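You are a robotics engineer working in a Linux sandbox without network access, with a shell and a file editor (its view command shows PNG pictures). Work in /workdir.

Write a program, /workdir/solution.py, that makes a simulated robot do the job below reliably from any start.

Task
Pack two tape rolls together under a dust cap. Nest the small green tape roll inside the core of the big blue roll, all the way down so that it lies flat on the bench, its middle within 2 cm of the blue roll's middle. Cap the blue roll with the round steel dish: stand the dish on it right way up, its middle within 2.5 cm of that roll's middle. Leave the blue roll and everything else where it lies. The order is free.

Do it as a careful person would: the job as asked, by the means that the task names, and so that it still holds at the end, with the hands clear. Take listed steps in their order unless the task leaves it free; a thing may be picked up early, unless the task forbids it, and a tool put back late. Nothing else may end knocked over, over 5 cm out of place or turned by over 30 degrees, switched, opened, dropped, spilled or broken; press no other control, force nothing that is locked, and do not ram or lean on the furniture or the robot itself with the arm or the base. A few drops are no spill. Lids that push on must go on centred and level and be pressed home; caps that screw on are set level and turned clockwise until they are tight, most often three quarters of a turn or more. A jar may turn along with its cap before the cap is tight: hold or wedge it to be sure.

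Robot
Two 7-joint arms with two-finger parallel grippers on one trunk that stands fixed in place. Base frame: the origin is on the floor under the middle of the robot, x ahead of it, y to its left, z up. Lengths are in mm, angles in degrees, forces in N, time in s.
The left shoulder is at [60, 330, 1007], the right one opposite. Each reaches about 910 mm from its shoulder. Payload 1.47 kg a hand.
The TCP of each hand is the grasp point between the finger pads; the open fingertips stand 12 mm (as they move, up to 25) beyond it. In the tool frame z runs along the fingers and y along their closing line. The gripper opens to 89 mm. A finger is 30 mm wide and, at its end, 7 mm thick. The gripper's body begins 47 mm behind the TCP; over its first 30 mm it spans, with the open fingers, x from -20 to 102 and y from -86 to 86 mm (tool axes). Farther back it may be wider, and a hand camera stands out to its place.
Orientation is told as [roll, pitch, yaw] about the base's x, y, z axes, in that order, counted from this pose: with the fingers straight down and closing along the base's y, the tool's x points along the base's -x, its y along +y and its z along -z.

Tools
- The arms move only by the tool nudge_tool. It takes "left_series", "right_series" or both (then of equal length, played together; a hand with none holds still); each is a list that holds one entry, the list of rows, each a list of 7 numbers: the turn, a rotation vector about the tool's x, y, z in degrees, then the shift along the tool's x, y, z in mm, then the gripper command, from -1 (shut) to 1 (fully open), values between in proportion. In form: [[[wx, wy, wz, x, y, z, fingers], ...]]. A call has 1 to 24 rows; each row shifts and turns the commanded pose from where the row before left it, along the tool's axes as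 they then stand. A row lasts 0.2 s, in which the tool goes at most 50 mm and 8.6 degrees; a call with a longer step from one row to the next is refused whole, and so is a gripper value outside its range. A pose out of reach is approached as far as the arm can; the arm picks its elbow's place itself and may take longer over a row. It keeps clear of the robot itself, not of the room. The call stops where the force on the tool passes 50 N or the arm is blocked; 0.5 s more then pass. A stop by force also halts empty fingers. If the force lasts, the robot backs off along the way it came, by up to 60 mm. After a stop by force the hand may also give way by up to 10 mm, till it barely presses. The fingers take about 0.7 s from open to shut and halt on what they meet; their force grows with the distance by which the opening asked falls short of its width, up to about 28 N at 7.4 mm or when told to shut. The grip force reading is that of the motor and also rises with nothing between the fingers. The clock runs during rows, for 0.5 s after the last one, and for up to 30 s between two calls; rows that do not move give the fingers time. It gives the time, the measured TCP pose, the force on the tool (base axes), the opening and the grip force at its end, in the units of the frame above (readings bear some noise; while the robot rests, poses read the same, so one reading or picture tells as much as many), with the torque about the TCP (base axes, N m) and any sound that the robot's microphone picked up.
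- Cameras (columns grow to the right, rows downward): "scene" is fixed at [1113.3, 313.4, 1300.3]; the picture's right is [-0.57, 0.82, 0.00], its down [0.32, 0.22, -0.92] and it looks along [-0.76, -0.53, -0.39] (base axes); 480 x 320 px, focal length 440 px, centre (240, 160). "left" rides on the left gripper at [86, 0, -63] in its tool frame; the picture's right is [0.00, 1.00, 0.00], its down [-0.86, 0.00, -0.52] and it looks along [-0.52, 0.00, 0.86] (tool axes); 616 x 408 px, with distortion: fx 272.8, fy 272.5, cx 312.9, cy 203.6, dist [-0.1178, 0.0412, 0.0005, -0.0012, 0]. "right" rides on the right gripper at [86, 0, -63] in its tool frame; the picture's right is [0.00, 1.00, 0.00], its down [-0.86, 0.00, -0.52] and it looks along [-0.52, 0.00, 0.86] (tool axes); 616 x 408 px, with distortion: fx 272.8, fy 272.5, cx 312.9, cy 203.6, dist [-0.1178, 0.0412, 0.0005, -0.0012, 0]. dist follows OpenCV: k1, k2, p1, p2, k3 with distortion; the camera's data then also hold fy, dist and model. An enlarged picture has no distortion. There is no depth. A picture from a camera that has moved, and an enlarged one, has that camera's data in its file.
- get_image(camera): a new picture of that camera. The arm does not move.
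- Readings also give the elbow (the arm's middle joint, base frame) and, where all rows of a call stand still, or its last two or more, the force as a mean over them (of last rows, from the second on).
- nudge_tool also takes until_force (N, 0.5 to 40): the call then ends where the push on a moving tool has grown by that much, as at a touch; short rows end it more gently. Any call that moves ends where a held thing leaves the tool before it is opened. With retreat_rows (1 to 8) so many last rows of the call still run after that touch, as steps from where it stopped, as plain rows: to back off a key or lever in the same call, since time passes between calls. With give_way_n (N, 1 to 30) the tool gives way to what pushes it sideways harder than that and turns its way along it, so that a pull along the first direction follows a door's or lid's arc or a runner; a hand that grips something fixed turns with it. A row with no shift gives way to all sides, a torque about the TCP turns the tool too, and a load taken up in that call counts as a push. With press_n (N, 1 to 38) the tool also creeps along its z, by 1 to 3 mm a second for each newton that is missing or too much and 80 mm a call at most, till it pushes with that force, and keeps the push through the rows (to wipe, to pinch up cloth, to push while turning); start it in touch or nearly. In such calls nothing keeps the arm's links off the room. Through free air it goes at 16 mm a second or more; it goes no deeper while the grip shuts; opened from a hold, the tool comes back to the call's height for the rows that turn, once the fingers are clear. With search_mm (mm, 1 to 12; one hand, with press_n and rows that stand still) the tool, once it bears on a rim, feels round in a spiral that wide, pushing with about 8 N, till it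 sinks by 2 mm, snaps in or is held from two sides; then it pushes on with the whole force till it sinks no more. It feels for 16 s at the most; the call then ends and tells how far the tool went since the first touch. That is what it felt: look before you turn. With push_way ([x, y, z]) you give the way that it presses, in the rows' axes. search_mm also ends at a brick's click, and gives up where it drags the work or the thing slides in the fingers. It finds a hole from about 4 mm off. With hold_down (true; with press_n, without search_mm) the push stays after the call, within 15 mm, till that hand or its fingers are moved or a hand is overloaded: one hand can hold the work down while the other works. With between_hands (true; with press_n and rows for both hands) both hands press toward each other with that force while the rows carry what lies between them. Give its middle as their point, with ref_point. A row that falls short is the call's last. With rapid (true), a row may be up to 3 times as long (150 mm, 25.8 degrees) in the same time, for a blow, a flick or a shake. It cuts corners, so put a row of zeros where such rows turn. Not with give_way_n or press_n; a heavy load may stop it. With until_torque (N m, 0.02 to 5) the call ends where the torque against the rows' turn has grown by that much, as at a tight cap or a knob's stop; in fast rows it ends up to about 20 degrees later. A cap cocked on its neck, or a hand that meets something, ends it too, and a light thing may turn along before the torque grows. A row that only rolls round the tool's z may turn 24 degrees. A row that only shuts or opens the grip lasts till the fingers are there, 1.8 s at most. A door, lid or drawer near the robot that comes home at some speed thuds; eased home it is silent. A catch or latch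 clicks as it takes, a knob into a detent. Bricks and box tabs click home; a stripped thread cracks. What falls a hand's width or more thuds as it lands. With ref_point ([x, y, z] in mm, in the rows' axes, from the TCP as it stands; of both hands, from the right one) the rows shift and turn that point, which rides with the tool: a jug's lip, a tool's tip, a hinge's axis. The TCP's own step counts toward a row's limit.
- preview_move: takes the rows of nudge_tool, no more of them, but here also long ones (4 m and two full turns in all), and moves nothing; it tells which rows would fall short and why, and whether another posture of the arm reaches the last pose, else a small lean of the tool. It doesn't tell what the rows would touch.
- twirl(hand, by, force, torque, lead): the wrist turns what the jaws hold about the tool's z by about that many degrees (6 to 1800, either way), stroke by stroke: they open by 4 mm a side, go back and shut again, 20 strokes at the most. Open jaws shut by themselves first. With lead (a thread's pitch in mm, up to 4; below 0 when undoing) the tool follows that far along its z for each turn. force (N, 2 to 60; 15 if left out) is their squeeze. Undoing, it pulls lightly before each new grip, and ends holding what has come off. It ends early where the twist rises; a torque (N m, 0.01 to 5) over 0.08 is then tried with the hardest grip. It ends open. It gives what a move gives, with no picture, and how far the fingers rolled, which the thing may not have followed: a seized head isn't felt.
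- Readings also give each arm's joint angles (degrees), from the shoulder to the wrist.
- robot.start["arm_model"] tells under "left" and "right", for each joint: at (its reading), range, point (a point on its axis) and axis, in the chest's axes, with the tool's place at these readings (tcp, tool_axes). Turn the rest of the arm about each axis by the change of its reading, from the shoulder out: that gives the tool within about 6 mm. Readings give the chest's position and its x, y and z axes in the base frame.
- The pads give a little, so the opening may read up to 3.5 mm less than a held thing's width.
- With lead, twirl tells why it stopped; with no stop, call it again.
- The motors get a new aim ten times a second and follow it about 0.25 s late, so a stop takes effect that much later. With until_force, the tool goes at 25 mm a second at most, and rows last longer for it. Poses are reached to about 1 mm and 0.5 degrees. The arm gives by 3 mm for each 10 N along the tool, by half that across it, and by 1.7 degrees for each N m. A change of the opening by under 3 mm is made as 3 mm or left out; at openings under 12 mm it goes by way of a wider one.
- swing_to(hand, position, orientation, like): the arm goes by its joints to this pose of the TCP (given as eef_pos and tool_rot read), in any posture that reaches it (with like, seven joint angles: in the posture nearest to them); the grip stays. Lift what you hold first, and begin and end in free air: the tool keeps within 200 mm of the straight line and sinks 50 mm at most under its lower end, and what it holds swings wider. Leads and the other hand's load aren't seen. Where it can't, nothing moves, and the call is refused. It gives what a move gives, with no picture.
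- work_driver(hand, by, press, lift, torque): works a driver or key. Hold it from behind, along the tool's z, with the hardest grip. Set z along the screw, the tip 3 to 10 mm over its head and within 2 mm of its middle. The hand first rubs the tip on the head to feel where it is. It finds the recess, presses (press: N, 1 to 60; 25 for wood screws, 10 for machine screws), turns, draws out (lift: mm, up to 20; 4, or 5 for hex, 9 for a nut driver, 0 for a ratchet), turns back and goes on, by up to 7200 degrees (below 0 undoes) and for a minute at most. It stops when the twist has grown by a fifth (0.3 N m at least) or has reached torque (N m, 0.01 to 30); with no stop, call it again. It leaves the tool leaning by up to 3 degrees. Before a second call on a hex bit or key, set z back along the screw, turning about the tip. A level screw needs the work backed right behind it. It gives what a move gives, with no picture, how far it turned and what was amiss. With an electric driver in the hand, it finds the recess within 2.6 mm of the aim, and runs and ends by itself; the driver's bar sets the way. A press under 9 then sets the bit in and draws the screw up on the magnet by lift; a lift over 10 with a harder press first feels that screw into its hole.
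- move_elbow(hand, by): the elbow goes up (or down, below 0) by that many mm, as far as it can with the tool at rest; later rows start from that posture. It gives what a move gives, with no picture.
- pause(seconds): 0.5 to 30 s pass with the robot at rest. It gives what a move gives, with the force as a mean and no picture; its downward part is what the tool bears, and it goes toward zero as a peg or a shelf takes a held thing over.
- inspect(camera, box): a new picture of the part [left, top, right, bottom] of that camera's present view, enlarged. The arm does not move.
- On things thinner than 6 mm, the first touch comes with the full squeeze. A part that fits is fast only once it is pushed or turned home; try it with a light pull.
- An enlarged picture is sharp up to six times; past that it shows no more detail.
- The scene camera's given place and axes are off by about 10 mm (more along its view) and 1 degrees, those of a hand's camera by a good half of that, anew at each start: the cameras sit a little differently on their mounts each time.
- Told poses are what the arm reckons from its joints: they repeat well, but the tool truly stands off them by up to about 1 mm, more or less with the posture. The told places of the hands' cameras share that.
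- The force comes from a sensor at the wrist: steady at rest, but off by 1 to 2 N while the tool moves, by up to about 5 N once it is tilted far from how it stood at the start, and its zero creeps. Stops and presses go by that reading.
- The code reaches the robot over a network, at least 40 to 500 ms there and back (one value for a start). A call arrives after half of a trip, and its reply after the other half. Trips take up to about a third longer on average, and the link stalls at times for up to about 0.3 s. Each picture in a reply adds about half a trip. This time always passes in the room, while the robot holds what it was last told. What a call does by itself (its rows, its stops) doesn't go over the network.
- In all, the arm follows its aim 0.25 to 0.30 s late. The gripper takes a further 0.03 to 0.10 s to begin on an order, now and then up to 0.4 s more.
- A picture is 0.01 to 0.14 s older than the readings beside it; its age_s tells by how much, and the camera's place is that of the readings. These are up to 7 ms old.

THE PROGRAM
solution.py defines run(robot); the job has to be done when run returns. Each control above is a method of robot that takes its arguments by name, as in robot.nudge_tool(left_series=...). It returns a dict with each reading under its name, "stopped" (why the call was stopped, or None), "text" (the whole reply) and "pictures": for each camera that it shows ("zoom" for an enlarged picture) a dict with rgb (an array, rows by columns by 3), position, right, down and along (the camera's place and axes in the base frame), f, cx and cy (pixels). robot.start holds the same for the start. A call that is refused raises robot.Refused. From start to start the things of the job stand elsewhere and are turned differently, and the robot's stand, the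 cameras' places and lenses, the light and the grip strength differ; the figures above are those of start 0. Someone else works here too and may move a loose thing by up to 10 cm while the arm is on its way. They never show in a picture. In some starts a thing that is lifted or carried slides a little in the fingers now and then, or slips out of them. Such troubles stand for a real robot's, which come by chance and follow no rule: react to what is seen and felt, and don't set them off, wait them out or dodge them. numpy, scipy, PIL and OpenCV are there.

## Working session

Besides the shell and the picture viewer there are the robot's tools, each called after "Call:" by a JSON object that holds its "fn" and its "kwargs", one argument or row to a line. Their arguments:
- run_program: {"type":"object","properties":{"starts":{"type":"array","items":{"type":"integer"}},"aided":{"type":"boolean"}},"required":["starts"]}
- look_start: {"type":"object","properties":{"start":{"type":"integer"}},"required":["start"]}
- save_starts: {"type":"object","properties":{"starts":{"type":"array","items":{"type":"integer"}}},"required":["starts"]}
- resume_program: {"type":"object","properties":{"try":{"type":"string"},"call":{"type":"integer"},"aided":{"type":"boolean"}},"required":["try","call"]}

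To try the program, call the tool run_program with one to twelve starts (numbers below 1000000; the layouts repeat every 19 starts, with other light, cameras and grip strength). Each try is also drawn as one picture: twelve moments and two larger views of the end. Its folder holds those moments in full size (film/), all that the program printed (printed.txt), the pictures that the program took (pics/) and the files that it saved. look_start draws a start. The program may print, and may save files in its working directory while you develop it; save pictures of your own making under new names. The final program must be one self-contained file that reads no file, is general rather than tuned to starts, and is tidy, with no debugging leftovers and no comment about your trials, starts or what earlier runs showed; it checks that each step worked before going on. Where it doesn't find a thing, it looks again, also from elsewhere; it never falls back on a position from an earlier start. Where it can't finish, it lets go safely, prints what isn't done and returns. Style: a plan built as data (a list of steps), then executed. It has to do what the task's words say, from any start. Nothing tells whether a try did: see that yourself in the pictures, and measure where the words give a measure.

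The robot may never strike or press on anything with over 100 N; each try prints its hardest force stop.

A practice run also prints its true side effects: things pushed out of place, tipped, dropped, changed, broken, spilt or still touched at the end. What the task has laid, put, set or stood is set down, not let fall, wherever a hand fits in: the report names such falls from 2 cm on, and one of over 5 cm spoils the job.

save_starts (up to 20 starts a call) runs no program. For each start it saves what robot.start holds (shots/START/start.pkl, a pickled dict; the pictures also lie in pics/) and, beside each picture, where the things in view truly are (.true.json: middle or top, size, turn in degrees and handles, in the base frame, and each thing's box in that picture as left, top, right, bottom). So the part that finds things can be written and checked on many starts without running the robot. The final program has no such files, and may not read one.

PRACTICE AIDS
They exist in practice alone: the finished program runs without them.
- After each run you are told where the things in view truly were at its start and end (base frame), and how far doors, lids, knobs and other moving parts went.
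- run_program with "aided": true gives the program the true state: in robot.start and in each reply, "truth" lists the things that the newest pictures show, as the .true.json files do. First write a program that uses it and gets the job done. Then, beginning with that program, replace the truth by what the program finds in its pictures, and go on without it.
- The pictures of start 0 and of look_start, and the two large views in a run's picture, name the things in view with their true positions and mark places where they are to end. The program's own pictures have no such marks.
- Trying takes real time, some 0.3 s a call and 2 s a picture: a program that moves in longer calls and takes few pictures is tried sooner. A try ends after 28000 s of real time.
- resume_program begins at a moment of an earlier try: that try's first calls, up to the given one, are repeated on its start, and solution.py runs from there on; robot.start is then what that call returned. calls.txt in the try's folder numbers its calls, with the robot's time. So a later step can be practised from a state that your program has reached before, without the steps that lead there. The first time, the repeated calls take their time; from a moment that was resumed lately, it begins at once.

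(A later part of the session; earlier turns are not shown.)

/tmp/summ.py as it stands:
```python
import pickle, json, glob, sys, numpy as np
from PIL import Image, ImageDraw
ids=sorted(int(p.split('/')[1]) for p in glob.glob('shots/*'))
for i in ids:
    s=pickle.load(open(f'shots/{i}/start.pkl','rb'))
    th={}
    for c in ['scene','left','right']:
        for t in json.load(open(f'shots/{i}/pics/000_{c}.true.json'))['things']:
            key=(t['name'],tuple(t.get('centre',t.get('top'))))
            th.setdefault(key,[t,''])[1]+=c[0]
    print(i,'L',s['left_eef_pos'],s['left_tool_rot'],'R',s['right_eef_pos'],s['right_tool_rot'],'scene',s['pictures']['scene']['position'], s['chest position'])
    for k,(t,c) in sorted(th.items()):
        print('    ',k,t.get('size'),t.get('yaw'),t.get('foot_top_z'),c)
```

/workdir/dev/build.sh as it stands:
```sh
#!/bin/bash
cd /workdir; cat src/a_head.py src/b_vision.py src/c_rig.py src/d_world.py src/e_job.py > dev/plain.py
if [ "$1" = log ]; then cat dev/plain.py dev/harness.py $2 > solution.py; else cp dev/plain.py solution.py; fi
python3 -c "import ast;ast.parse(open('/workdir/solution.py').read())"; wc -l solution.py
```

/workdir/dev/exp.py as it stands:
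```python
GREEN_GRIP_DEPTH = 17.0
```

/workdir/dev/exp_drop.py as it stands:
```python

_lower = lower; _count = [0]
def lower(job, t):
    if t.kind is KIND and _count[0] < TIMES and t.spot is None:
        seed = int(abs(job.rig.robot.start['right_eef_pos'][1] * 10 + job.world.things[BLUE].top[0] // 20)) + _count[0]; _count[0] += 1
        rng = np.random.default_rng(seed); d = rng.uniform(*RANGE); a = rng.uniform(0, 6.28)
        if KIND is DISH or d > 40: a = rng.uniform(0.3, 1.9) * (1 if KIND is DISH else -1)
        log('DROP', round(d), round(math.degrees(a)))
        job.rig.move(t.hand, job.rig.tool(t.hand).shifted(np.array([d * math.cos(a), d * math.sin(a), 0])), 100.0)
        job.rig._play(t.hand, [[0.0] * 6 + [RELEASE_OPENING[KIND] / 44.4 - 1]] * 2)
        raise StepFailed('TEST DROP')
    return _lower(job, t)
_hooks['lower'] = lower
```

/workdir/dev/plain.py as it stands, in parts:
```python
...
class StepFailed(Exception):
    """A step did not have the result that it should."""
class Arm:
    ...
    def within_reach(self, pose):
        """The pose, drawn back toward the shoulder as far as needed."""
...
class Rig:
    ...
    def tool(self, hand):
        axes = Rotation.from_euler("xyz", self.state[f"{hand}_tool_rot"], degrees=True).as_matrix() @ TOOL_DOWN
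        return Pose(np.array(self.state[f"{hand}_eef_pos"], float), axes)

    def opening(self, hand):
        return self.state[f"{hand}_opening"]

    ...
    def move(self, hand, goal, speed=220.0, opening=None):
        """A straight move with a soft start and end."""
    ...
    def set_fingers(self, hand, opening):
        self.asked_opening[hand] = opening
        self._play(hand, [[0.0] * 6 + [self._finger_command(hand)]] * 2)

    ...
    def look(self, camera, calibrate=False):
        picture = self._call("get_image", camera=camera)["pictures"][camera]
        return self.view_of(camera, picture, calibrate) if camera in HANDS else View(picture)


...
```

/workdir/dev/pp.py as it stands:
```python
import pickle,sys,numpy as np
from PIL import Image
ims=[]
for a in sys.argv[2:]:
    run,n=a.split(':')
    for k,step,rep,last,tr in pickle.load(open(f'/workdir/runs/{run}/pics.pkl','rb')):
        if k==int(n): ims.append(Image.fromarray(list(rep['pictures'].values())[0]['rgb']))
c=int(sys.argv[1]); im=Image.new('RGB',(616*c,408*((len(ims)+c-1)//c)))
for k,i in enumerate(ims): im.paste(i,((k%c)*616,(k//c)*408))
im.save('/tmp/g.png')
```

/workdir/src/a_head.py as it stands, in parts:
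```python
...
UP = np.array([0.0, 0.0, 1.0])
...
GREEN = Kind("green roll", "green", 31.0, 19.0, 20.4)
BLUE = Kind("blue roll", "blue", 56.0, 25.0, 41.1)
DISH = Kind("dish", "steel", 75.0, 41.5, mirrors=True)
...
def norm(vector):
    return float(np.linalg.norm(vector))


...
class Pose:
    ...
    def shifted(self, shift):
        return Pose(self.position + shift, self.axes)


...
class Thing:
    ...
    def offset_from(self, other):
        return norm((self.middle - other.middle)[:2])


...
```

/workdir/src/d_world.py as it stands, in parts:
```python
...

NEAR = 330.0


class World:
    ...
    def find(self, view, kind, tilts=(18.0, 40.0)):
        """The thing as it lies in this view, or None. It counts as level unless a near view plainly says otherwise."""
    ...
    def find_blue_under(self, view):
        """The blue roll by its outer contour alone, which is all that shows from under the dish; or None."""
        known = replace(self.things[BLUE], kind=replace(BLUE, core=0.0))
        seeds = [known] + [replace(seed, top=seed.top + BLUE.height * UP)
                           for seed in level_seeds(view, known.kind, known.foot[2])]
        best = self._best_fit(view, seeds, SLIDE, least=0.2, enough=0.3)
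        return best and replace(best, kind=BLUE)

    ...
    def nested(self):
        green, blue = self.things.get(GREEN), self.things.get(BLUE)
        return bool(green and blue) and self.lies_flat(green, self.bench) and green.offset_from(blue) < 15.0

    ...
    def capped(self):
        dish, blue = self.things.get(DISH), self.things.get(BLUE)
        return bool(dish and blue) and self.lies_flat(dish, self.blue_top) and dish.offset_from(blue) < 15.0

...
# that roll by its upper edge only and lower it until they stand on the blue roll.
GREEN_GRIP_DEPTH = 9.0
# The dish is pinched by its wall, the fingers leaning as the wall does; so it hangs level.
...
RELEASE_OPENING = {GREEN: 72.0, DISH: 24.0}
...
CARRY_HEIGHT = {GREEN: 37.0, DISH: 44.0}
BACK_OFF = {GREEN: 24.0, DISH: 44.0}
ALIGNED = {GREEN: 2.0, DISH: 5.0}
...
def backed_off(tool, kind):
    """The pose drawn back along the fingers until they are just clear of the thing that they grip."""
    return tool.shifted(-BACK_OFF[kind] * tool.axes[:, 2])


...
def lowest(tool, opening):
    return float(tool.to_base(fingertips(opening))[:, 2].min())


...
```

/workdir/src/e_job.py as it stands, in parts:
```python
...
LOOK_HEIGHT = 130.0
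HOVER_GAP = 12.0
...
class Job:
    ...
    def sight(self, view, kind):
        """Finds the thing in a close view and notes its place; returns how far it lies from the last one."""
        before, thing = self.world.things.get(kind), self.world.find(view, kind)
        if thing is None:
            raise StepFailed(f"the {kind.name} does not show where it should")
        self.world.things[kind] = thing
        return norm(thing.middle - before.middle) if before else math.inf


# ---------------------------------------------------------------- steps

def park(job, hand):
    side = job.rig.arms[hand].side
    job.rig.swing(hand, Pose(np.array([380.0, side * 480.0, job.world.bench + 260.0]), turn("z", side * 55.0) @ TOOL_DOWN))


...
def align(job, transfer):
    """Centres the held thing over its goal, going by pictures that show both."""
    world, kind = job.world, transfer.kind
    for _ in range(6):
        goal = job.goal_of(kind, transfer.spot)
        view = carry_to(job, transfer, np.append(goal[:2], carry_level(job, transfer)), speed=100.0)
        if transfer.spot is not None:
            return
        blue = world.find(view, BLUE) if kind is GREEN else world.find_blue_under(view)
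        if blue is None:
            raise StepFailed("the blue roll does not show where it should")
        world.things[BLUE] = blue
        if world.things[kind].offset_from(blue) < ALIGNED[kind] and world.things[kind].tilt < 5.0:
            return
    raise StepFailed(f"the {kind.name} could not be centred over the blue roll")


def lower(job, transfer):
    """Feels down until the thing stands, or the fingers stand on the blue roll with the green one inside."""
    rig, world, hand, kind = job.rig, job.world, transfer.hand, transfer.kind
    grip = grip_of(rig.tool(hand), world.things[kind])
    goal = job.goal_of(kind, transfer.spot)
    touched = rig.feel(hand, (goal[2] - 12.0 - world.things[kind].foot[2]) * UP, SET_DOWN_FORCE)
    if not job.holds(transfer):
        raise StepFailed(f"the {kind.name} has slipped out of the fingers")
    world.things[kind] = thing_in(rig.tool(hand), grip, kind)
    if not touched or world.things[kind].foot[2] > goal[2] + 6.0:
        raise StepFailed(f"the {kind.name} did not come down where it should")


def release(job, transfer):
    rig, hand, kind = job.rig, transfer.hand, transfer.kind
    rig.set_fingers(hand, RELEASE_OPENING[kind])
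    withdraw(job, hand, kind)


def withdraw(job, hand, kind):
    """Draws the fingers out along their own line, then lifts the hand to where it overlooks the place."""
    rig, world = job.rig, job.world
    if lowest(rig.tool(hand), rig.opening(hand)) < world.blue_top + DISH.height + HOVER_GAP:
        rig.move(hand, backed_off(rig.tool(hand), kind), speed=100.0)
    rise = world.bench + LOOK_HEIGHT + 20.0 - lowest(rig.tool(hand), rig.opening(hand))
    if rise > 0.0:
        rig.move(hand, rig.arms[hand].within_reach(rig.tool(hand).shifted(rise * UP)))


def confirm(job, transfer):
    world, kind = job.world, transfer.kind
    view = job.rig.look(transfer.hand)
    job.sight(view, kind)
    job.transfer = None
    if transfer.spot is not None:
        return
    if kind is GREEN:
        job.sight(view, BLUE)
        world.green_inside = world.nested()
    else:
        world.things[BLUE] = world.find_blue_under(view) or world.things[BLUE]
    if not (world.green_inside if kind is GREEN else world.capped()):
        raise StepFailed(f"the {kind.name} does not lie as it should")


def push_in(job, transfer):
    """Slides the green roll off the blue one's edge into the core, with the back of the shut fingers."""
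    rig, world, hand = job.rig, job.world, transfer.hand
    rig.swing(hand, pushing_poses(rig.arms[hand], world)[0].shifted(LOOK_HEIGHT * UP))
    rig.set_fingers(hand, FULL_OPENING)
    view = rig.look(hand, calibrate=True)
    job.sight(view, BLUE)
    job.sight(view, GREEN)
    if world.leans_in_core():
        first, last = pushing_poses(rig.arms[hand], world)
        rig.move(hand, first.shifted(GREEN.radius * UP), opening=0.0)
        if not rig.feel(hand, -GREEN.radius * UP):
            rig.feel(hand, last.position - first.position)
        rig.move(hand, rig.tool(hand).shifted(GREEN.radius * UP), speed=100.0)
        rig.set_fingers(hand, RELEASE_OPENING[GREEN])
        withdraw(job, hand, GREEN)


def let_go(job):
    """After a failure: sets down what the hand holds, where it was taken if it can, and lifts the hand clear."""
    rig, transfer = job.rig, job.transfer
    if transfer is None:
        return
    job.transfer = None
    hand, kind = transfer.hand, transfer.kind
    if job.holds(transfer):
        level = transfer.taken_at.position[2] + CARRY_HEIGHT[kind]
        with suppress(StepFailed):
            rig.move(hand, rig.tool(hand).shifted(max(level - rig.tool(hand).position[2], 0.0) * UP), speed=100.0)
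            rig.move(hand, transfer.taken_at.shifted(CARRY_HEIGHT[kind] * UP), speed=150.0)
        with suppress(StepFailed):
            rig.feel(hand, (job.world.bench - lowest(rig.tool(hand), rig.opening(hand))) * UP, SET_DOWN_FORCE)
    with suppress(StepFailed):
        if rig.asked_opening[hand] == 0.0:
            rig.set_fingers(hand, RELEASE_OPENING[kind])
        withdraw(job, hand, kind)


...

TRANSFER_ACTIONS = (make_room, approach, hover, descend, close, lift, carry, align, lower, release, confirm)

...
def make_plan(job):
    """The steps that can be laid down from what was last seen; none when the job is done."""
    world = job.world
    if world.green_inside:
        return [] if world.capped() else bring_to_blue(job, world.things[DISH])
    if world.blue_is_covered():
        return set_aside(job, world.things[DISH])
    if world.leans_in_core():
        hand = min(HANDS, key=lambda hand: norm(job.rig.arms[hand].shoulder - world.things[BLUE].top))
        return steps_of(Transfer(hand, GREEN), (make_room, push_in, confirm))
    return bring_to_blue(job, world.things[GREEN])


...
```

```bash
cd /workdir; python3 dev/summ.py 009; for s in 1 12; do sed -n '/> close .* green/,/> release/p' runs/009_start$s/out.txt | grep nudge | sed 's/ F \[[^]]*\]//; s/s\[[^]]*\] //' | cut -c1-130; echo; done; grep -A4 "> hover" runs/009_start12/out.txt | head -6 | cut -c1-160; python3 dev/pp.py 2 007_start3:43 007_start9:45
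```

```text
   1 g 0mm z869 s 2mm z906 bmove 1 F3 rg b59.5 >59.8 gdrop24 rd b59.8 slow0
  12 g 3mm z869 s 4mm z906 bmove 1 F3 lg b60.0 !the green roll has been moved; looki lg b60.4 >60.5 gdrop21 ld b60.5 slow0/1
   13 nudge t 16.4 r [600.8, -142.4, 881.9] [0, 0, -30] o 60.3 27.2 b[493,-8,872] g[602,-144,870] 
   14 nudge t 17.7 r [601.0, -142.6, 919.0] [0, 0, -30] o 60.3 27.5 b[493,-8,872] g[602,-144,907] 
   16 nudge t 19.4 r [552.8, -83.4, 920.9] [0, 0, -30] o 60.3 27.8 b[493,-8,872] g[554,-85,909] 
   18 nudge t 22.1 r [490.3, -6.6, 921.7] [0, 0, -30] o 60.3 27.4 b[493,-8,872] g[492,-8,910] 
   20 nudge t 24.4 r [490.6, -7.2, 905.8] [0, 0, -30] o 60.3 28.3 b[494,-7,872] g[492,-8,893] ["stopped in row 7 (right hand): TOU

   23 nudge t 27.1 l [451.6, -186.8, 883.3] [0, 0, 15] o 61.6 27.6 b[434,-14,872] g[453,-186,869] 
   24 nudge t 28.5 l [451.2, -186.9, 919.2] [0, 0, 15] o 61.6 20.2 b[434,-14,872] g[452,-186,903] 
   26 nudge t 30.3 l [444.0, -109.2, 925.9] [0, 0, 15] o 61.2 26.7 b[434,-14,872] g[445,-109,909] 
   28 nudge t 33.1 l [432.1, -16.7, 925.2] [0, 0, 15] o 60.8 26.3 b[434,-14,872] g[433,-17,909] 
   30 nudge t 34.6 l [432.0, -13.9, 924.7] [0, 0, 15] o 60.8 27.1 b[434,-14,872] g[433,-14,908] 
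   32 nudge t 37.1 l [431.6, -14.2, 906.1] [0, 0, 15] o 60.8 26.5 b[435,-15,872] g[433,-14,890] ["stopped in row 7 (left hand): TO

> hover left green roll
   8 nudge t 10.8 l [472.4, -134.3, 906.1] [0, 0, 15] F [0.4, 0.3, -0.3] o 80.0 0.1 s[484,383,881] b[434,-14,872] g[453,-187,869] 
   9 pic left
   = cpu 0.1 bench 860.0 | s [ 5.1  1.8 -0.3] t0 s0.89 | b [2.1 1.  0.5] t0 s0.86 | g [-1.6  1.1  0.5] t0 s0.96
!!! the green roll has been moved; looking again
--
```

View /tmp/g.png

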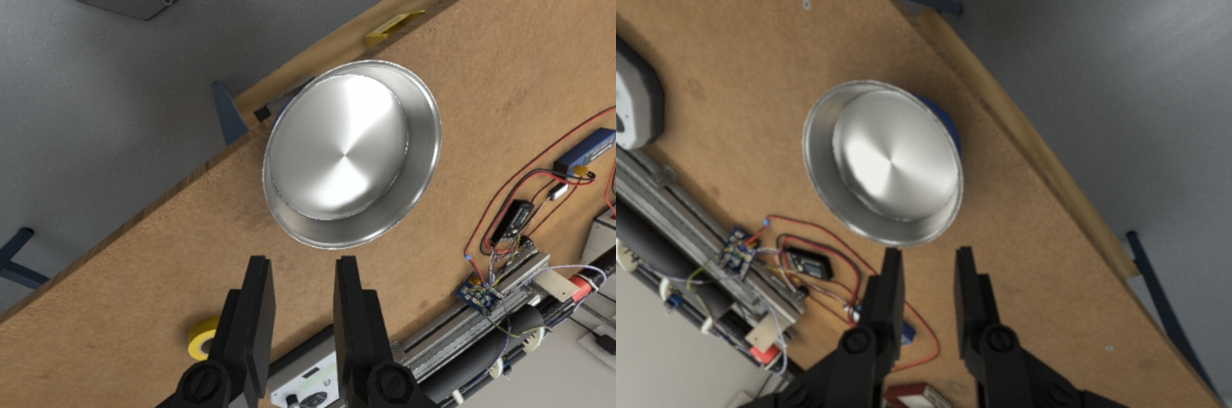

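```bash
cd /workdir; python3 - <<'EOF'
p='/workdir/src/d_world.py'; s=open(p).read()
s=s.replace("GREEN_GRIP_DEPTH = 9.0","GREEN_GRIP_DEPTH = 11.5").replace("BACK_OFF = {GREEN: 24.0","BACK_OFF = {GREEN: 27.0")
open(p,'w').write(s)
p='/workdir/src/e_job.py'; s=open(p).read()
s=s.replace('''        blue = world.find(view, BLUE) if kind is GREEN else world.find_blue_under(view)
        if blue is None:
            raise StepFailed("the blue roll does not show where it should")
        world.things[BLUE] = blue
        if world.things[kind].offset_from(blue) < ALIGNED[kind]''','''        if not job.sight_blue(view, kind):
            raise StepFailed("the blue roll does not show where it should")
        if world.things[kind].offset_from(world.things[BLUE]) < ALIGNED[kind]''')
s=s.replace('''        return norm(thing.middle - before.middle) if before else math.inf
''','''        return norm(thing.middle - before.middle)

    def sight_blue(self, view, over):
        """Notes the blue roll's place if the view shows it under that other thing; tells whether it does."""
        blue = self.world.find_blue_under(view) if over is DISH else self.world.find(view, BLUE)
        if blue:
            self.world.things[BLUE] = blue
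        return bool(blue)
''')
s=s.replace('''        raise StepFailed(f"the {kind.name} did not come down where it should")
''','''        raise StepFailed(f"the {kind.name} did not come down where it should")
    if transfer.spot is None and job.sight_blue(rig.look(hand), kind):
        if world.things[kind].offset_from(world.things[BLUE]) > PLACED:
            raise StepFailed("the blue roll has been moved")
''')
old=s[s.index("def release("):s.index("def push_in")]
new='''def release(job, transfer):
    """Opens the fingers, if they are shut, and draws them out along their own line."""
    rig, hand, kind = job.rig, transfer.hand, transfer.kind
    if rig.asked_opening[hand] == 0.0:
        rig.set_fingers(hand, RELEASE_OPENING[kind])
    if lowest(rig.tool(hand), rig.opening(hand)) < job.world.blue_top + DISH.height + HOVER_GAP:
        rig.move(hand, backed_off(rig.tool(hand), kind), speed=100.0)


def confirm(job, transfer):
    world, kind = job.world, transfer.kind
    view = job.rig.look(transfer.hand)
    job.sight(view, kind)
    if transfer.spot is None:
        job.sight_blue(view, kind)
        if kind is GREEN:
            world.green_inside = world.nested()
        if not (world.green_inside if kind is GREEN else world.capped()):
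            raise StepFailed(f"the {kind.name} does not lie as it should")


def rise(job, transfer):
    rig, hand = job.rig, transfer.hand
    job.transfer = None
    way = job.world.bench + LOOK_HEIGHT + 20.0 - lowest(rig.tool(hand), rig.opening(hand))
    if way > 0.0:
        rig.move(hand, rig.arms[hand].within_reach(rig.tool(hand).shifted(way * UP)))


'''
s=s.replace(old,new)
s=s.replace('''        rig.set_fingers(hand, RELEASE_OPENING[GREEN])
        withdraw(job, hand, GREEN)
''','')
s=s.replace('''    job.transfer = None
    hand, kind = transfer.hand, transfer.kind
    if job.holds''','''    hand, kind = transfer.hand, transfer.kind
    if job.holds''')
s=s.replace('''    with suppress(StepFailed):
        if rig.asked_opening[hand] == 0.0:
            rig.set_fingers(hand, RELEASE_OPENING[kind])
        withdraw(job, hand, kind)
''','''    for action in (release, rise):
        with suppress(StepFailed):
            action(job, transfer)
''')
s=s.replace("lower, release, confirm)","lower, release, confirm, rise)").replace("(make_room, push_in, confirm)","(make_room, push_in, release, confirm, rise)")
open(p,'w').write(s)
p='/workdir/src/d_world.py'; s=open(p).read()
s=s.replace("offset_from(blue) < 15.0","offset_from(blue) < PLACED").replace("NEAR = 330.0\n","NEAR = 330.0\nPLACED = 14.0\n")
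open(p,'w').write(s)
EOF
(cat dev/exp_drop.py; echo "KIND, TIMES, RANGE = DISH, 1, (35, 108)") > dev/exp.py; dev/build.sh log dev/exp.py
```

```text
1288 solution.py
```

Call:
{"fn": "run_program", "kwargs": {
  "starts": [18,19,21,22,24,26],
  "aided": true
}}

```text
start 18: the program ran to its end; ended at 105 s after 70 calls; force stops 0; side effects: none; picture: runs/010_start18/film.png
truly, at the start (base frame, mm): insulating tape middle [593.0, -457.0, 869.0], turned -57.0 degrees; bench front top [620.0, 175.0, 860.0], turned -90.0 degrees; parts dish middle [649.0, 166.0, 881.0], turned 115.0 degrees; masking tape middle [685.0, -5.0, 872.0], turned -90.0 degrees; vice screw bar middle [425.0, -880.0, 906.0], turned to 0.0 degrees (shut 0.0, open -200.0); vice jaw middle [499.0, -880.0, 930.0], slid to 0.0 (shut 0.0, open 80.0)
truly, at the end (base frame, mm): bench front top [620.0, 175.0, 860.0], turned -90.0 degrees; parts dish middle [684.0, -5.0, 906.0], turned 122.0 degrees; masking tape middle [687.0, -9.0, 872.0], turned -91.0 degrees; insulating tape middle [660.0, -363.0, 869.0], turned -90.0 degrees
truly, parts that move: vice screw bar turns from 0 (shut) to -200 (open) degrees: 0 at the start, 0 to 0 on the way, 0 at the end; vice jaw slides from 0 (shut) to 80 (open) mm: 0 at the start, 0 to 0 on the way, 0 at the end; servo horn turns from -62 (shut) to 62 (open) degrees: 20 at the start, 20 to 20 on the way, 20 at the end; bench scale tare button slides from 0 (shut) to 2 (open) mm: -0 at the start, -0 to -0 on the way, -0 at the end; tester knob turns from -120 (shut) to 120 (open) degrees: -0 at the start, -0 to -0 on the way, -0 at the end; aileron trim knob turns from -90 (shut) to 90 (open) degrees: -0 at the start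, -0 to -0 on the way, -0 at the end; aileron stick turns from 0 (shut) to 25 (open) degrees: 0 at the start, 0 to 0 on the way, 0 at the end; tester switch turns from -12 (shut) to 12 (open) degrees: -12 at the start, -12 to -12 on the way, -12 at the end
TEST DROP; looking again

start 19: the program ran to its end; ended at 99 s after 68 calls; force stops 0; side effects: none; picture: runs/010_start19/film.png
truly, at the start (base frame, mm): insulating tape middle [522.0, -286.0, 869.0], turned 16.0 degrees; bench front top [620.0, 175.0, 860.0], turned -90.0 degrees; parts dish middle [630.0, 59.0, 881.0], turned -1.0 degrees; masking tape middle [661.0, -270.0, 872.0], turned -90.0 degrees; insulating tape middle [660.0, -398.0, 869.0], turned -90.0 degrees; transmitter switch middle [829.0, -95.0, 905.0], turned to -12.0 degrees (shut -12.0, open 12.0)
truly, at the end (base frame, mm): bench front top [620.0, 175.0, 860.0], turned -90.0 degrees; parts dish middle [660.0, -270.0, 906.0], turned 9.0 degrees; masking tape middle [661.0, -269.0, 872.0], turned -89.0 degrees; insulating tape middle [660.0, -398.0, 869.0], turned -90.0 degrees
truly, parts that move: transmitter switch turns from -12 (shut) to 12 (open) degrees: -12 at the start, -12 to -12 on the way, -12 at the end; servo horn turns from -62 (shut) to 62 (open) degrees: 20 at the start, 20 to 20 on the way, 20 at the end; aileron trim knob turns from -90 (shut) to 90 (open) degrees: -0 at the start, -0 to -0 on the way, -0 at the end; aileron stick turns from 0 (shut) to 25 (open) degrees: 0 at the start, 0 to 0 on the way, 0 at the end; flap lever turns from -25 (shut) to 25 (open) degrees: -25 at the start, -25 to -25 on the way, -25 at the end; tester switch turns from -12 (shut) to 12 (open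) degrees: -12 at the start, -12 to -12 on the way, -12 at the end; tester knob turns from -120 (shut) to 120 (open) degrees: -0 at the start, -0 to -0 on the way, -0 at the end
TEST DROP; looking again

start 21: the program ran to its end; ended at 127 s after 91 calls; force stops 0; side effects: none; picture: runs/010_start21/film.png
truly, at the start (base frame, mm): insulating tape middle [541.0, -94.0, 869.0], turned 88.0 degrees; bench front top [620.0, 175.0, 860.0], turned -90.0 degrees; parts dish middle [625.0, 284.0, 881.0], turned -44.0 degrees; masking tape middle [704.0, -65.0, 872.0], turned -90.0 degrees; insulating tape middle [660.0, -409.0, 869.0], turned -90.0 degrees; aileron trim knob middle [832.0, -205.0, 910.0], turned to -0.0 degrees (shut -90.0, open 90.0)
truly, at the end (base frame, mm): bench front top [620.0, 175.0, 860.0], turned -90.0 degrees; parts dish middle [702.0, -58.0, 906.0], turned 3.0 degrees; masking tape middle [703.0, -60.0, 872.0], turned -87.0 degrees; insulating tape middle [660.0, -409.0, 869.0], turned -90.0 degrees
truly, parts that move: aileron trim knob turns from -90 (shut) to 90 (open) degrees: -0 at the start, -0 to -0 on the way, 0 at the end; transmitter switch turns from -12 (shut) to 12 (open) degrees: -12 at the start, -12 to -12 on the way, -12 at the end; flap lever turns from -25 (shut) to 25 (open) degrees: -25 at the start, -25 to -25 on the way, -25 at the end; aileron stick turns from 0 (shut) to 25 (open) degrees: 0 at the start, 0 to 0 on the way, -0 at the end; servo horn turns from -62 (shut) to 62 (open) degrees: 20 at the start, 20 to 20 on the way, 20 at the end; tester knob turns from -120 (shut) to 120 (open) degrees: -0 at the start, -0 to -0 on the way, -0 at the end; tester switch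 turns from -12 (shut) to 12 (open) degrees: -12 at the start, -12 to -12 on the way, -12 at the end
the move was stopped: stopped in row 8 (left hand): the held thing lef
TEST DROP; looking again

start 22: the program ran to its end; ended at 105 s after 81 calls; force stops 0; side effects: none; picture: runs/010_start22/film.png
truly, at the start (base frame, mm): insulating tape middle [664.0, -39.0, 869.0], turned -6.0 degrees; bench front top [570.0, 175.0, 860.0], turned -90.0 degrees; parts dish middle [547.0, 256.0, 881.0], turned 11.0 degrees; masking tape middle [486.0, 38.0, 872.0], turned -90.0 degrees; insulating tape middle [610.0, -200.0, 869.0], turned -90.0 degrees
truly, at the end (base frame, mm): bench front top [570.0, 175.0, 860.0], turned -90.0 degrees; parts dish middle [487.0, 38.0, 906.0], turned 23.0 degrees; masking tape middle [487.0, 36.0, 872.0], turned -91.0 degrees; insulating tape middle [610.0, -200.0, 869.0], turned -90.0 degrees; vice jaw middle [449.0, -880.0, 930.0], slid to 0.0 (shut 0.0, open 80.0)
truly, parts that move: transmitter switch turns from -12 (shut) to 12 (open) degrees: -12 at the start, -12 to -12 on the way, -12 at the end; flap lever turns from -25 (shut) to 25 (open) degrees: -25 at the start, -25 to -25 on the way, -25 at the end; aileron trim knob turns from -90 (shut) to 90 (open) degrees: -0 at the start, -0 to -0 on the way, -0 at the end; aileron stick turns from 0 (shut) to 25 (open) degrees: 0 at the start, 0 to 0 on the way, 0 at the end; vice jaw slides from 0 (shut) to 80 (open) mm: 0 at the start, 0 to 0 on the way, 0 at the end; tweezers prong turns from 0 (shut) to 5 (open) degrees: -0 at the start, -0 to -0 on the way, -0 at the end
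the green roll has been moved; looking again
TEST DROP; looking again

start 24: the program ran to its end; ended at 120 s after 82 calls; force stops 0; side effects: none; picture: runs/010_start24/film.png
truly, at the start (base frame, mm): insulating tape middle [561.0, -284.0, 869.0], turned -113.0 degrees; bench front top [620.0, 225.0, 860.0], turned -90.0 degrees; parts dish middle [604.0, 192.0, 881.0], turned -103.0 degrees; masking tape middle [682.0, -10.0, 872.0], turned -90.0 degrees; vice screw bar middle [425.0, -830.0, 906.0], turned to 0.0 degrees (shut 0.0, open -200.0); vice jaw middle [499.0, -830.0, 930.0], slid to 0.0 (shut 0.0, open 80.0)
truly, at the end (base frame, mm): bench front top [620.0, 225.0, 860.0], turned -90.0 degrees; parts dish middle [680.0, -16.0, 906.0], turned -80.0 degrees; masking tape middle [681.0, -16.0, 872.0], turned -92.0 degrees; insulating tape middle [660.0, -328.0, 869.0], turned -90.0 degrees; vice screw bar middle [425.0, -830.0, 906.0], turned to 0.0 degrees (shut 0.0, open -200.0); vice jaw middle [499.0, -830.0, 930.0], slid to 0.0 (shut 0.0, open 80.0)
truly, parts that move: vice screw bar turns from 0 (shut) to -200 (open) degrees: 0 at the start, 0 to 0 on the way, 0 at the end; vice jaw slides from 0 (shut) to 80 (open) mm: 0 at the start, 0 to 0 on the way, 0 at the end; servo horn turns from -62 (shut) to 62 (open) degrees: 20 at the start, 20 to 20 on the way, 20 at the end; aileron trim knob turns from -90 (shut) to 90 (open) degrees: -0 at the start, -0 to -0 on the way, -0 at the end; transmitter switch turns from -12 (shut) to 12 (open) degrees: -12 at the start, -12 to -12 on the way, -12 at the end; bench scale tare button slides from 0 (shut) to 2 (open) mm: -0 at the start, -0 to -0 on the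 way, -0 at the end; flap lever turns from -25 (shut) to 25 (open) degrees: -25 at the start, -25 to -25 on the way, -25 at the end; tester knob turns from -120 (shut) to 120 (open) degrees: -0 at the start, -0 to -0 on the way, -0 at the end
the green roll has been moved; looking again
TEST DROP; looking again

start 26: the program ran to its end; ended at 170 s after 131 calls; force stops 1, the hardest at 50 N; side effects: none; picture: runs/010_start26/film.png
truly, at the start (base frame, mm): insulating tape middle [481.0, -263.0, 869.0], turned -115.0 degrees; bench front top [570.0, 225.0, 860.0], turned -90.0 degrees; parts dish middle [505.0, 292.0, 881.0], turned -177.0 degrees; masking tape middle [600.0, 12.0, 872.0], turned -90.0 degrees; insulating tape middle [610.0, -213.0, 869.0], turned -90.0 degrees
truly, at the end (base frame, mm): bench front top [570.0, 225.0, 860.0], turned -90.0 degrees; parts dish middle [578.0, 6.0, 906.0], turned 166.0 degrees; masking tape middle [580.0, 5.0, 872.0], turned -88.0 degrees; vice jaw middle [449.0, -830.0, 930.0], slid to 0.0 (shut 0.0, open 80.0); vice screw bar middle [375.0, -830.0, 906.0], turned to 0.0 degrees (shut 0.0, open -200.0); insulating tape middle [610.0, -213.0, 869.0], turned -90.0 degrees; bench scale tare button middle [739.0, -570.0, 879.0], slid to -0.0 (shut 0.0, open 2.0)
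truly, parts that move: servo horn turns from -62 (shut) to 62 (open) degrees: 20 at the start, 20 to 20 on the way, 20 at the end; aileron trim knob turns from -90 (shut) to 90 (open) degrees: -0 at the start, -0 to -0 on the way, -0 at the end; transmitter switch turns from -12 (shut) to 12 (open) degrees: -12 at the start, -12 to -12 on the way, -12 at the end; aileron stick turns from 0 (shut) to 25 (open) degrees: 0 at the start, 0 to 0 on the way, 0 at the end; tester switch turns from -12 (shut) to 12 (open) degrees: -12 at the start, -12 to -12 on the way, -12 at the end; tester knob turns from -120 (shut) to 120 (open) degrees: -0 at the start, -0 to -0 on the way, -0 at the end; flap lever turns from -25 (shut) to 25 (open) degrees: -25 at the start, -25 to -25 on the way, -25 at the end; bench scale tare button slides from 0 (shut) to 2 (open) mm: -0 at the start, -0 to -0 on the way, -0 at the end
the move was stopped: stopped in row 1 (right hand): the held thing le
the move was stopped: stopped in row 8 (right hand): the held thing le
the move was stopped: stopped in row 5 (right hand): the held thing le
TEST DROP; looking again
the move was stopped: stopped in row 15 (left hand): the force on the
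```

```bash
cd /workdir; python3 dev/summ.py 010; cat > dev/view.sh <<'EOF'
#!/bin/bash
# view.sh run from to : compact log
sed -n "$2,$3p" /workdir/runs/$1/out.txt | grep -v "pic \(left\|right\|scene\)" | sed 's/, /,/g; s/= cpu [0-9.]* bench [0-9.]* //; s/nudge t //; s/{.*} //; s/  */ /g; s/stopped in //' | cut -c1-${4:-170}
EOF
chmod +x dev/view.sh; n=$(grep -n "> lift right dish" runs/010_start26/out.txt | head -1 | cut -d: -f1); grep -n "!!!\|DROP" runs/010_start26/out.txt | cut -c1-120; grep -B2 '!!! the move' runs/010_start26/out.txt runs/010_start21/out.txt -h | grep nudge | cut -c1-180
```

```text
  18 g 3mm z869 s 5mm z906 bmove 4 F3 rg b60.2 >60.5 gdrop18 rd b60.5 slow20/1 slow-9/25 !TEST DROP; looking again rd b60.5 slow0
  19 g 3mm z869 s 1mm z906 bmove 1 F4 rg b57.6 >59.8 gdrop19 rd b59.8 slow19/1 slow0 !TEST DROP; looking again rd b59.8 slow0
  21 g 2mm z869 s 2mm z906 bmove 5 F3 rg b58.2 >59.6 gdrop18 ld b59.6 !the move was stopped: stopped in row rd b59.6 slow20 slow1/3 !TEST DROP; looking again rd b59.6 slow1/1
  22 g 7mm z869 s 2mm z906 bmove 2 F3 rg b58.1 !the green roll has been moved; looki lg b58.5 >59.6 gdrop18 rd b59.6 slow21/1 slow-11/23 !TEST DROP; looking again ld b59.6 slow0
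  24 g 8mm z869 s 1mm z906 bmove 6 F4 rg b58.6 !the green roll has been moved; looki rg b58.3 >59.3 gdrop19 rd b59.3 slow21 slow-11/22 !TEST DROP; looking again rd b59.3 slow0
  26 g 4mm z869 s 2mm z906 bmove 21 F5 rg b59.2 >60.2 !the move was stopped: stopped in row rg b60.2 >60.2 !the move was stopped: stopped in row rg b60.2 >60.2 !the move was stopped: stopped in row rg b60.2 >60.2 gdrop18 rd b60.2 li/4 slow21/1 slow-7/27 !TEST DROP; looking again ld b60.2 !the move was stopped: stopped in row ld b60.2 slow0
35:!!! the move was stopped: stopped in row 1 (right hand): the held thing left the tool; the commanded pose is now the 
72:!!! the move was stopped: stopped in row 8 (right hand): the held thing left the tool; the commanded pose is now the 
110:!!! the move was stopped: stopped in row 5 (right hand): the held thing left the tool; the commanded pose is now the
200:DROP 76 31
204:!!! TEST DROP; looking again
230:!!! the move was stopped: stopped in row 15 (left hand): the force on the tool passed its limit at 50 N (the reading
   16 nudge t 19.8 r [481.1, -260.6, 925.6] [0, 0, -45] F [-0.1, 0.1, -0.1] o 0.0 18.3 s[505,292,881] b[600,12,872] g[484,-262,869] ['stopped in row 1 (right hand): the held thing 
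   32 nudge t 39.3 r [550.9, -107.9, 927.6] [0, 0, -45] F [0.1, 0.2, -0.1] o 0.0 18.9 s[505,292,881] b[600,12,872] g[529,-155,869] ['stopped in row 8 (right hand): the held thing l
   49 nudge t 58.9 r [559.5, -75.7, 927.7] [0, 0, -30] F [0.1, -0.2, -0.1] o 24.3 3.2 s[505,292,881] b[600,12,872] g[550,-106,869] ['stopped in row 5 (right hand): the held thing l
   104 nudge t 132.7 l [587.6, 56.8, 908.9] [-63, -27, 88] F [2.4, -0.8, 4.7] o 31.7 0.0 s[649,17,910]/7 b[598,5,872] g[596,10,869] ['stops so far: 1, the hardest at 50 N', 'stoppe
   39 nudge t 54.7 l [611.8, 165.3, 943.6] [-20, 0, 45] F [0.1, -0.1, -0.2] o 0.0 22.7 s[650,185,881] b[704,-65,872] g[702,-64,869] ['stopped in row 8 (left hand): the held thing l
```

```bash
cd /workdir; dev/view.sh 010_start26 200 275 190
```

```text
DROP 76 31
 90 107.7 r [625.9,-6.5,942.8] [20,0,-30] F [-0.1,-0.6,-2.8] o 6.1 22.7 s[662,54,927]/1 b[600,12,872] g[596,10,869] 
 91 109.0 r [626.0,-6.0,943.2] [20,0,-30] F [0.1,-0.5,0.6] o 24.0 0.2 s[664,41,899]/27 b[597,11,873] g[596,10,869] 
 | s [-66.5 -25.6 26.2] t0 s0.64 | b [ 2.8 1.8 -0.3] t0 s0.42 | g [-1.1 1.1 0.7] t0 s0.82
!!! TEST DROP; looking again
> let_go
 92 110.1 r [625.9,-6.0,942.9] [20,0,-30] F [-0.1,-0.2,0.6] o 24.0 0.3 s[664,41,899]/27 b[597,11,872] g[596,10,869] 
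 93 111.5 r [618.8,-19.5,984.1] [20,0,-30] F [-0.2,-0.6,0.3] o 24.0 0.0 s[662,39,898]/29 b[594,9,872] g[596,10,869] 
 94 112.6 r [618.2,-19.5,1039.9] [20,0,-30] F [-0.3,-0.6,-0.2] o 24.0 0.1 s[662,39,898]/29 b[594,9,872] g[596,10,869] 
 | s [-64.5 -23.6 27.2] t0 s0.64 | b [5.8 3.8 0.7] t0 s0.42 | g [-1.1 1.1 0.7] t0 s0.82
> survey
 | s [ 3.2 1.9 -5.7] t27 s0.67 | b [5.8 3.8 0.7] t0 s0.42 | g [-1.1 1.1 0.7] t0 s0.82
> make_plan
 | s [ 3.2 1.9 -5.7] t27 s0.67 | b [5.8 3.8 0.7] t0 s0.42 | g [-1.1 1.1 0.7] t0 s0.82
> make_room left dish
 98 swing t 118.4 r [379.6,-479.9,1120.7] [0,0,-55] F [-0.6,-0.3,0.2] o 24.0 0.0 s[662,39,898]/29 b[594,9,872] g[596,10,869] 
 | s [ 3.2 1.9 -5.7] t27 s0.67 | b [5.8 3.8 0.7] t0 s0.42 | g [-1.1 1.1 0.7] t0 s0.82
> approach left dish
 99 swing t 120.9 l [610.9,61.9,1064.2] [4,12,78] F [0.3,0.3,-0.1] o 88.8 0.0 s[662,39,898]/29 b[594,9,872] g[596,10,869] 
 100 122.3 l [611.4,62.4,1064.1] [4,12,78] F [0.1,0.2,0.4] o 27.5 0.0 s[662,39,898]/29 b[594,9,872] g[596,10,869] 
 | s [ 2.6 -0.4 -5.6] t28 s0.56 | b [5.8 3.8 0.7] t0 s0.42 | g [-1.1 1.1 0.7] t0 s0.82 (np.float64(5.3),-30.0)
> hover left dish
 102 126.4 l [617.8,67.1,979.0] [6,12,78] F [-0.1,0.0,0.5] o 27.5 0.0 s[662,39,898]/29 b[594,9,872] g[596,10,869] 
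 104 132.7 l [587.6,56.8,908.9] [-63,-27,88] F [2.4,-0.8,4.7] o 31.7 0.0 s[649,17,910]/7 b[598,5,872] g[596,10,869] ['stops so far: 1,the hardest at 50 N','row 15 (left hand): the force on t
 | s [ 15.3 25.1 -25.2] t70 s0.53 | b [1.8 7.8 0.7] t0 s0.42 | g [-1.1 1.1 0.7] t0 s0.82
!!! the move was stopped: row 15 (left hand): the force on the tool passed its limit at 50 N (the readings are from after the stop); the commanded pose is now the measured one; looking again
> let_go
 105 134.2 l [548.0,50.9,925.1] [-62,-28,88] F [-0.7,0.1,0.0] o 28.5 0.0 s[626,19,906] b[580,5,872] g[587,9,869] ['stops so far: 1,the hardest at 50 N']
 106 135.3 l [549.0,48.3,926.7] [-63,-28,88] F [-0.8,0.3,-0.4] o 28.5 0.0 s[626,19,906] b[580,5,872] g[587,9,869] ['stops so far: 1,the hardest at 50 N']
 107 136.7 l [549.4,49.6,1044.2] [-63,-28,88] F [-0.9,0.3,0.0] o 28.5 0.0 s[626,19,906] b[580,5,872] g[587,9,869] ['stops so far: 1,the hardest at 50 N']
 | s [ 38.3 23.1 -21.2] t70 s0.53 | b [19.8 7.8 0.7] t0 s0.42 | g [7.9 2.1 0.7] t0 s0.82
> survey
 | s [ 0. 1.9 -0. ] t0 s0.50 | b [ -6.2 -16.8 0.7] t0 s0.50 | g [7.9 2.1 0.7] t0 s0.82
> make_plan
 | s [ 0. 1.9 -0. ] t0 s0.50 | b [ -6.2 -16.8 0.7] t0 s0.50 | g [7.9 2.1 0.7] t0 s0.82
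> make_room left dish
 | s [ 0. 1.9 -0. ] t0 s0.50 | b [ -6.2 -16.8 0.7] t0 s0.50 | g [7.9 2.1 0.7] t0 s0.82
> approach left dish
 111 swing t 143.7 l [576.6,70.1,1051.8] [-20,0,45] F [0.1,0.6,0.3] o 28.5 0.0 s[626,19,906] b[580,5,872] g[587,9,869] ['stops so far: 1,the hardest at 50 N']
 112 144.8 l [576.4,70.2,1051.8] [-20,0,45] F [0.0,0.6,0.6] o 28.5 0.0 s[626,19,906] b[580,5,872] g[587,9,869] ['stops so far: 1,the hardest at 50 N']
 | s [-0.3 -0. 0.1] t0 s0.78 | b [ -6.2 -16.8 0.7] t0 s0.50 | g [7.9 2.1 0.7] t0 s0.82 (np.float64(0.1),0.0)
> hover left dish
 114 147.3 l [565.5,79.5,962.1] [-20,0,45] F [-0.4,0.4,0.6] o 28.5 0.0 s[626,19,906] b[580,5,872] g[587,9,869] ['stops so far: 1,the hardest at 50 N']
 | s [-0. 0.1 -0.2] t0 s0.67 | b [ -6.2 -16.8 0.7] t0 s0.50 | g [7.9 2.1 0.7] t0 s0.82
> descend left dish
 116 152.0 l [577.2,67.7,922.0] [-20,0,45] F [0.4,0.3,0.3] o 28.5 0.0 s[626,19,906] b[580,5,872] g[587,9,869] ['stops so far: 1,the hardest at 50 N']
 | s [ 0.8 0.1 -1.2] t0 s0.67 | b [ -6.2 -16.8 0.7] t0 s0.50 | g [7.9 2.1 0.7] t0 s0.82
> close left dish
 118 155.4 l [577.3,68.1,921.6] [-20,0,45] F [0.5,0.7,0.2] o 5.6 22.2 s[626,18,906] b[580,5,872] g[587,9,869] ['stops so far: 1,the hardest at 50 N']
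 | s [ 0.8 1.1 -1.2] t0 s0.67 | b [ -6.2 -16.8 0.7] t0 s0.50 | g [7.9 2.1 0.7] t0 s0.82
> lift left dish
 119 156.5 l [576.7,68.0,941.9] [-20,0,45] F [-0.2,0.3,-2.3] o 5.6 22.4 s[625,18,925]/1 b[579,5,872] g[587,9,869] ['stops so far: 1,the hardest at 50 N']
 | s [ 1.6 0.2 -0.5] t0 s0.47 | b [ -5.2 -16.8 0.7] t0 s0.50 | g [7.9 2.1 0.7] t0 s0.82
> carry left dish
 121 158.2 l [576.8,68.0,941.8] [-20,0,45] F [-0.1,0.4,-2.4] o 5.6 23.0 s[626,18,925]/1 b[579,5,872] g[587,9,869] ['stops so far: 1,the hardest at 50 N']
 | s [ 0.6 0.1 -0.5] t0 s0.44 | b [-0.1 0.7 0.7] t0 s0.74 | g [7.9 2.1 0.7] t0 s0.82
> align left dish
 123 160.4 l [528.5,55.3,941.8] [-20,0,45] F [-0.2,0.1,-2.3] o 5.6 22.6 s[577,6,926]/1 b[579,5,872] g[587,9,869] ['stops so far: 1,the hardest at 50 N']
 | s [ 0.9 -0.5 -0.7] t0 s0.69 | b [0.6 0.2 0.7] t0 s0.42 | g [7.9 2.1 0.7] t0 s0.82
> lower left dish
 125 162.9 l [529.6,56.0,921.3] [-20,0,45] F [0.8,0.2,-1.3] o 5.6 22.1 s[579,6,906] b[580,5,872] g[587,9,869] ['stops so far: 1,the hardest at 50 N',"row 8 (left hand): TOUCH; the command
```

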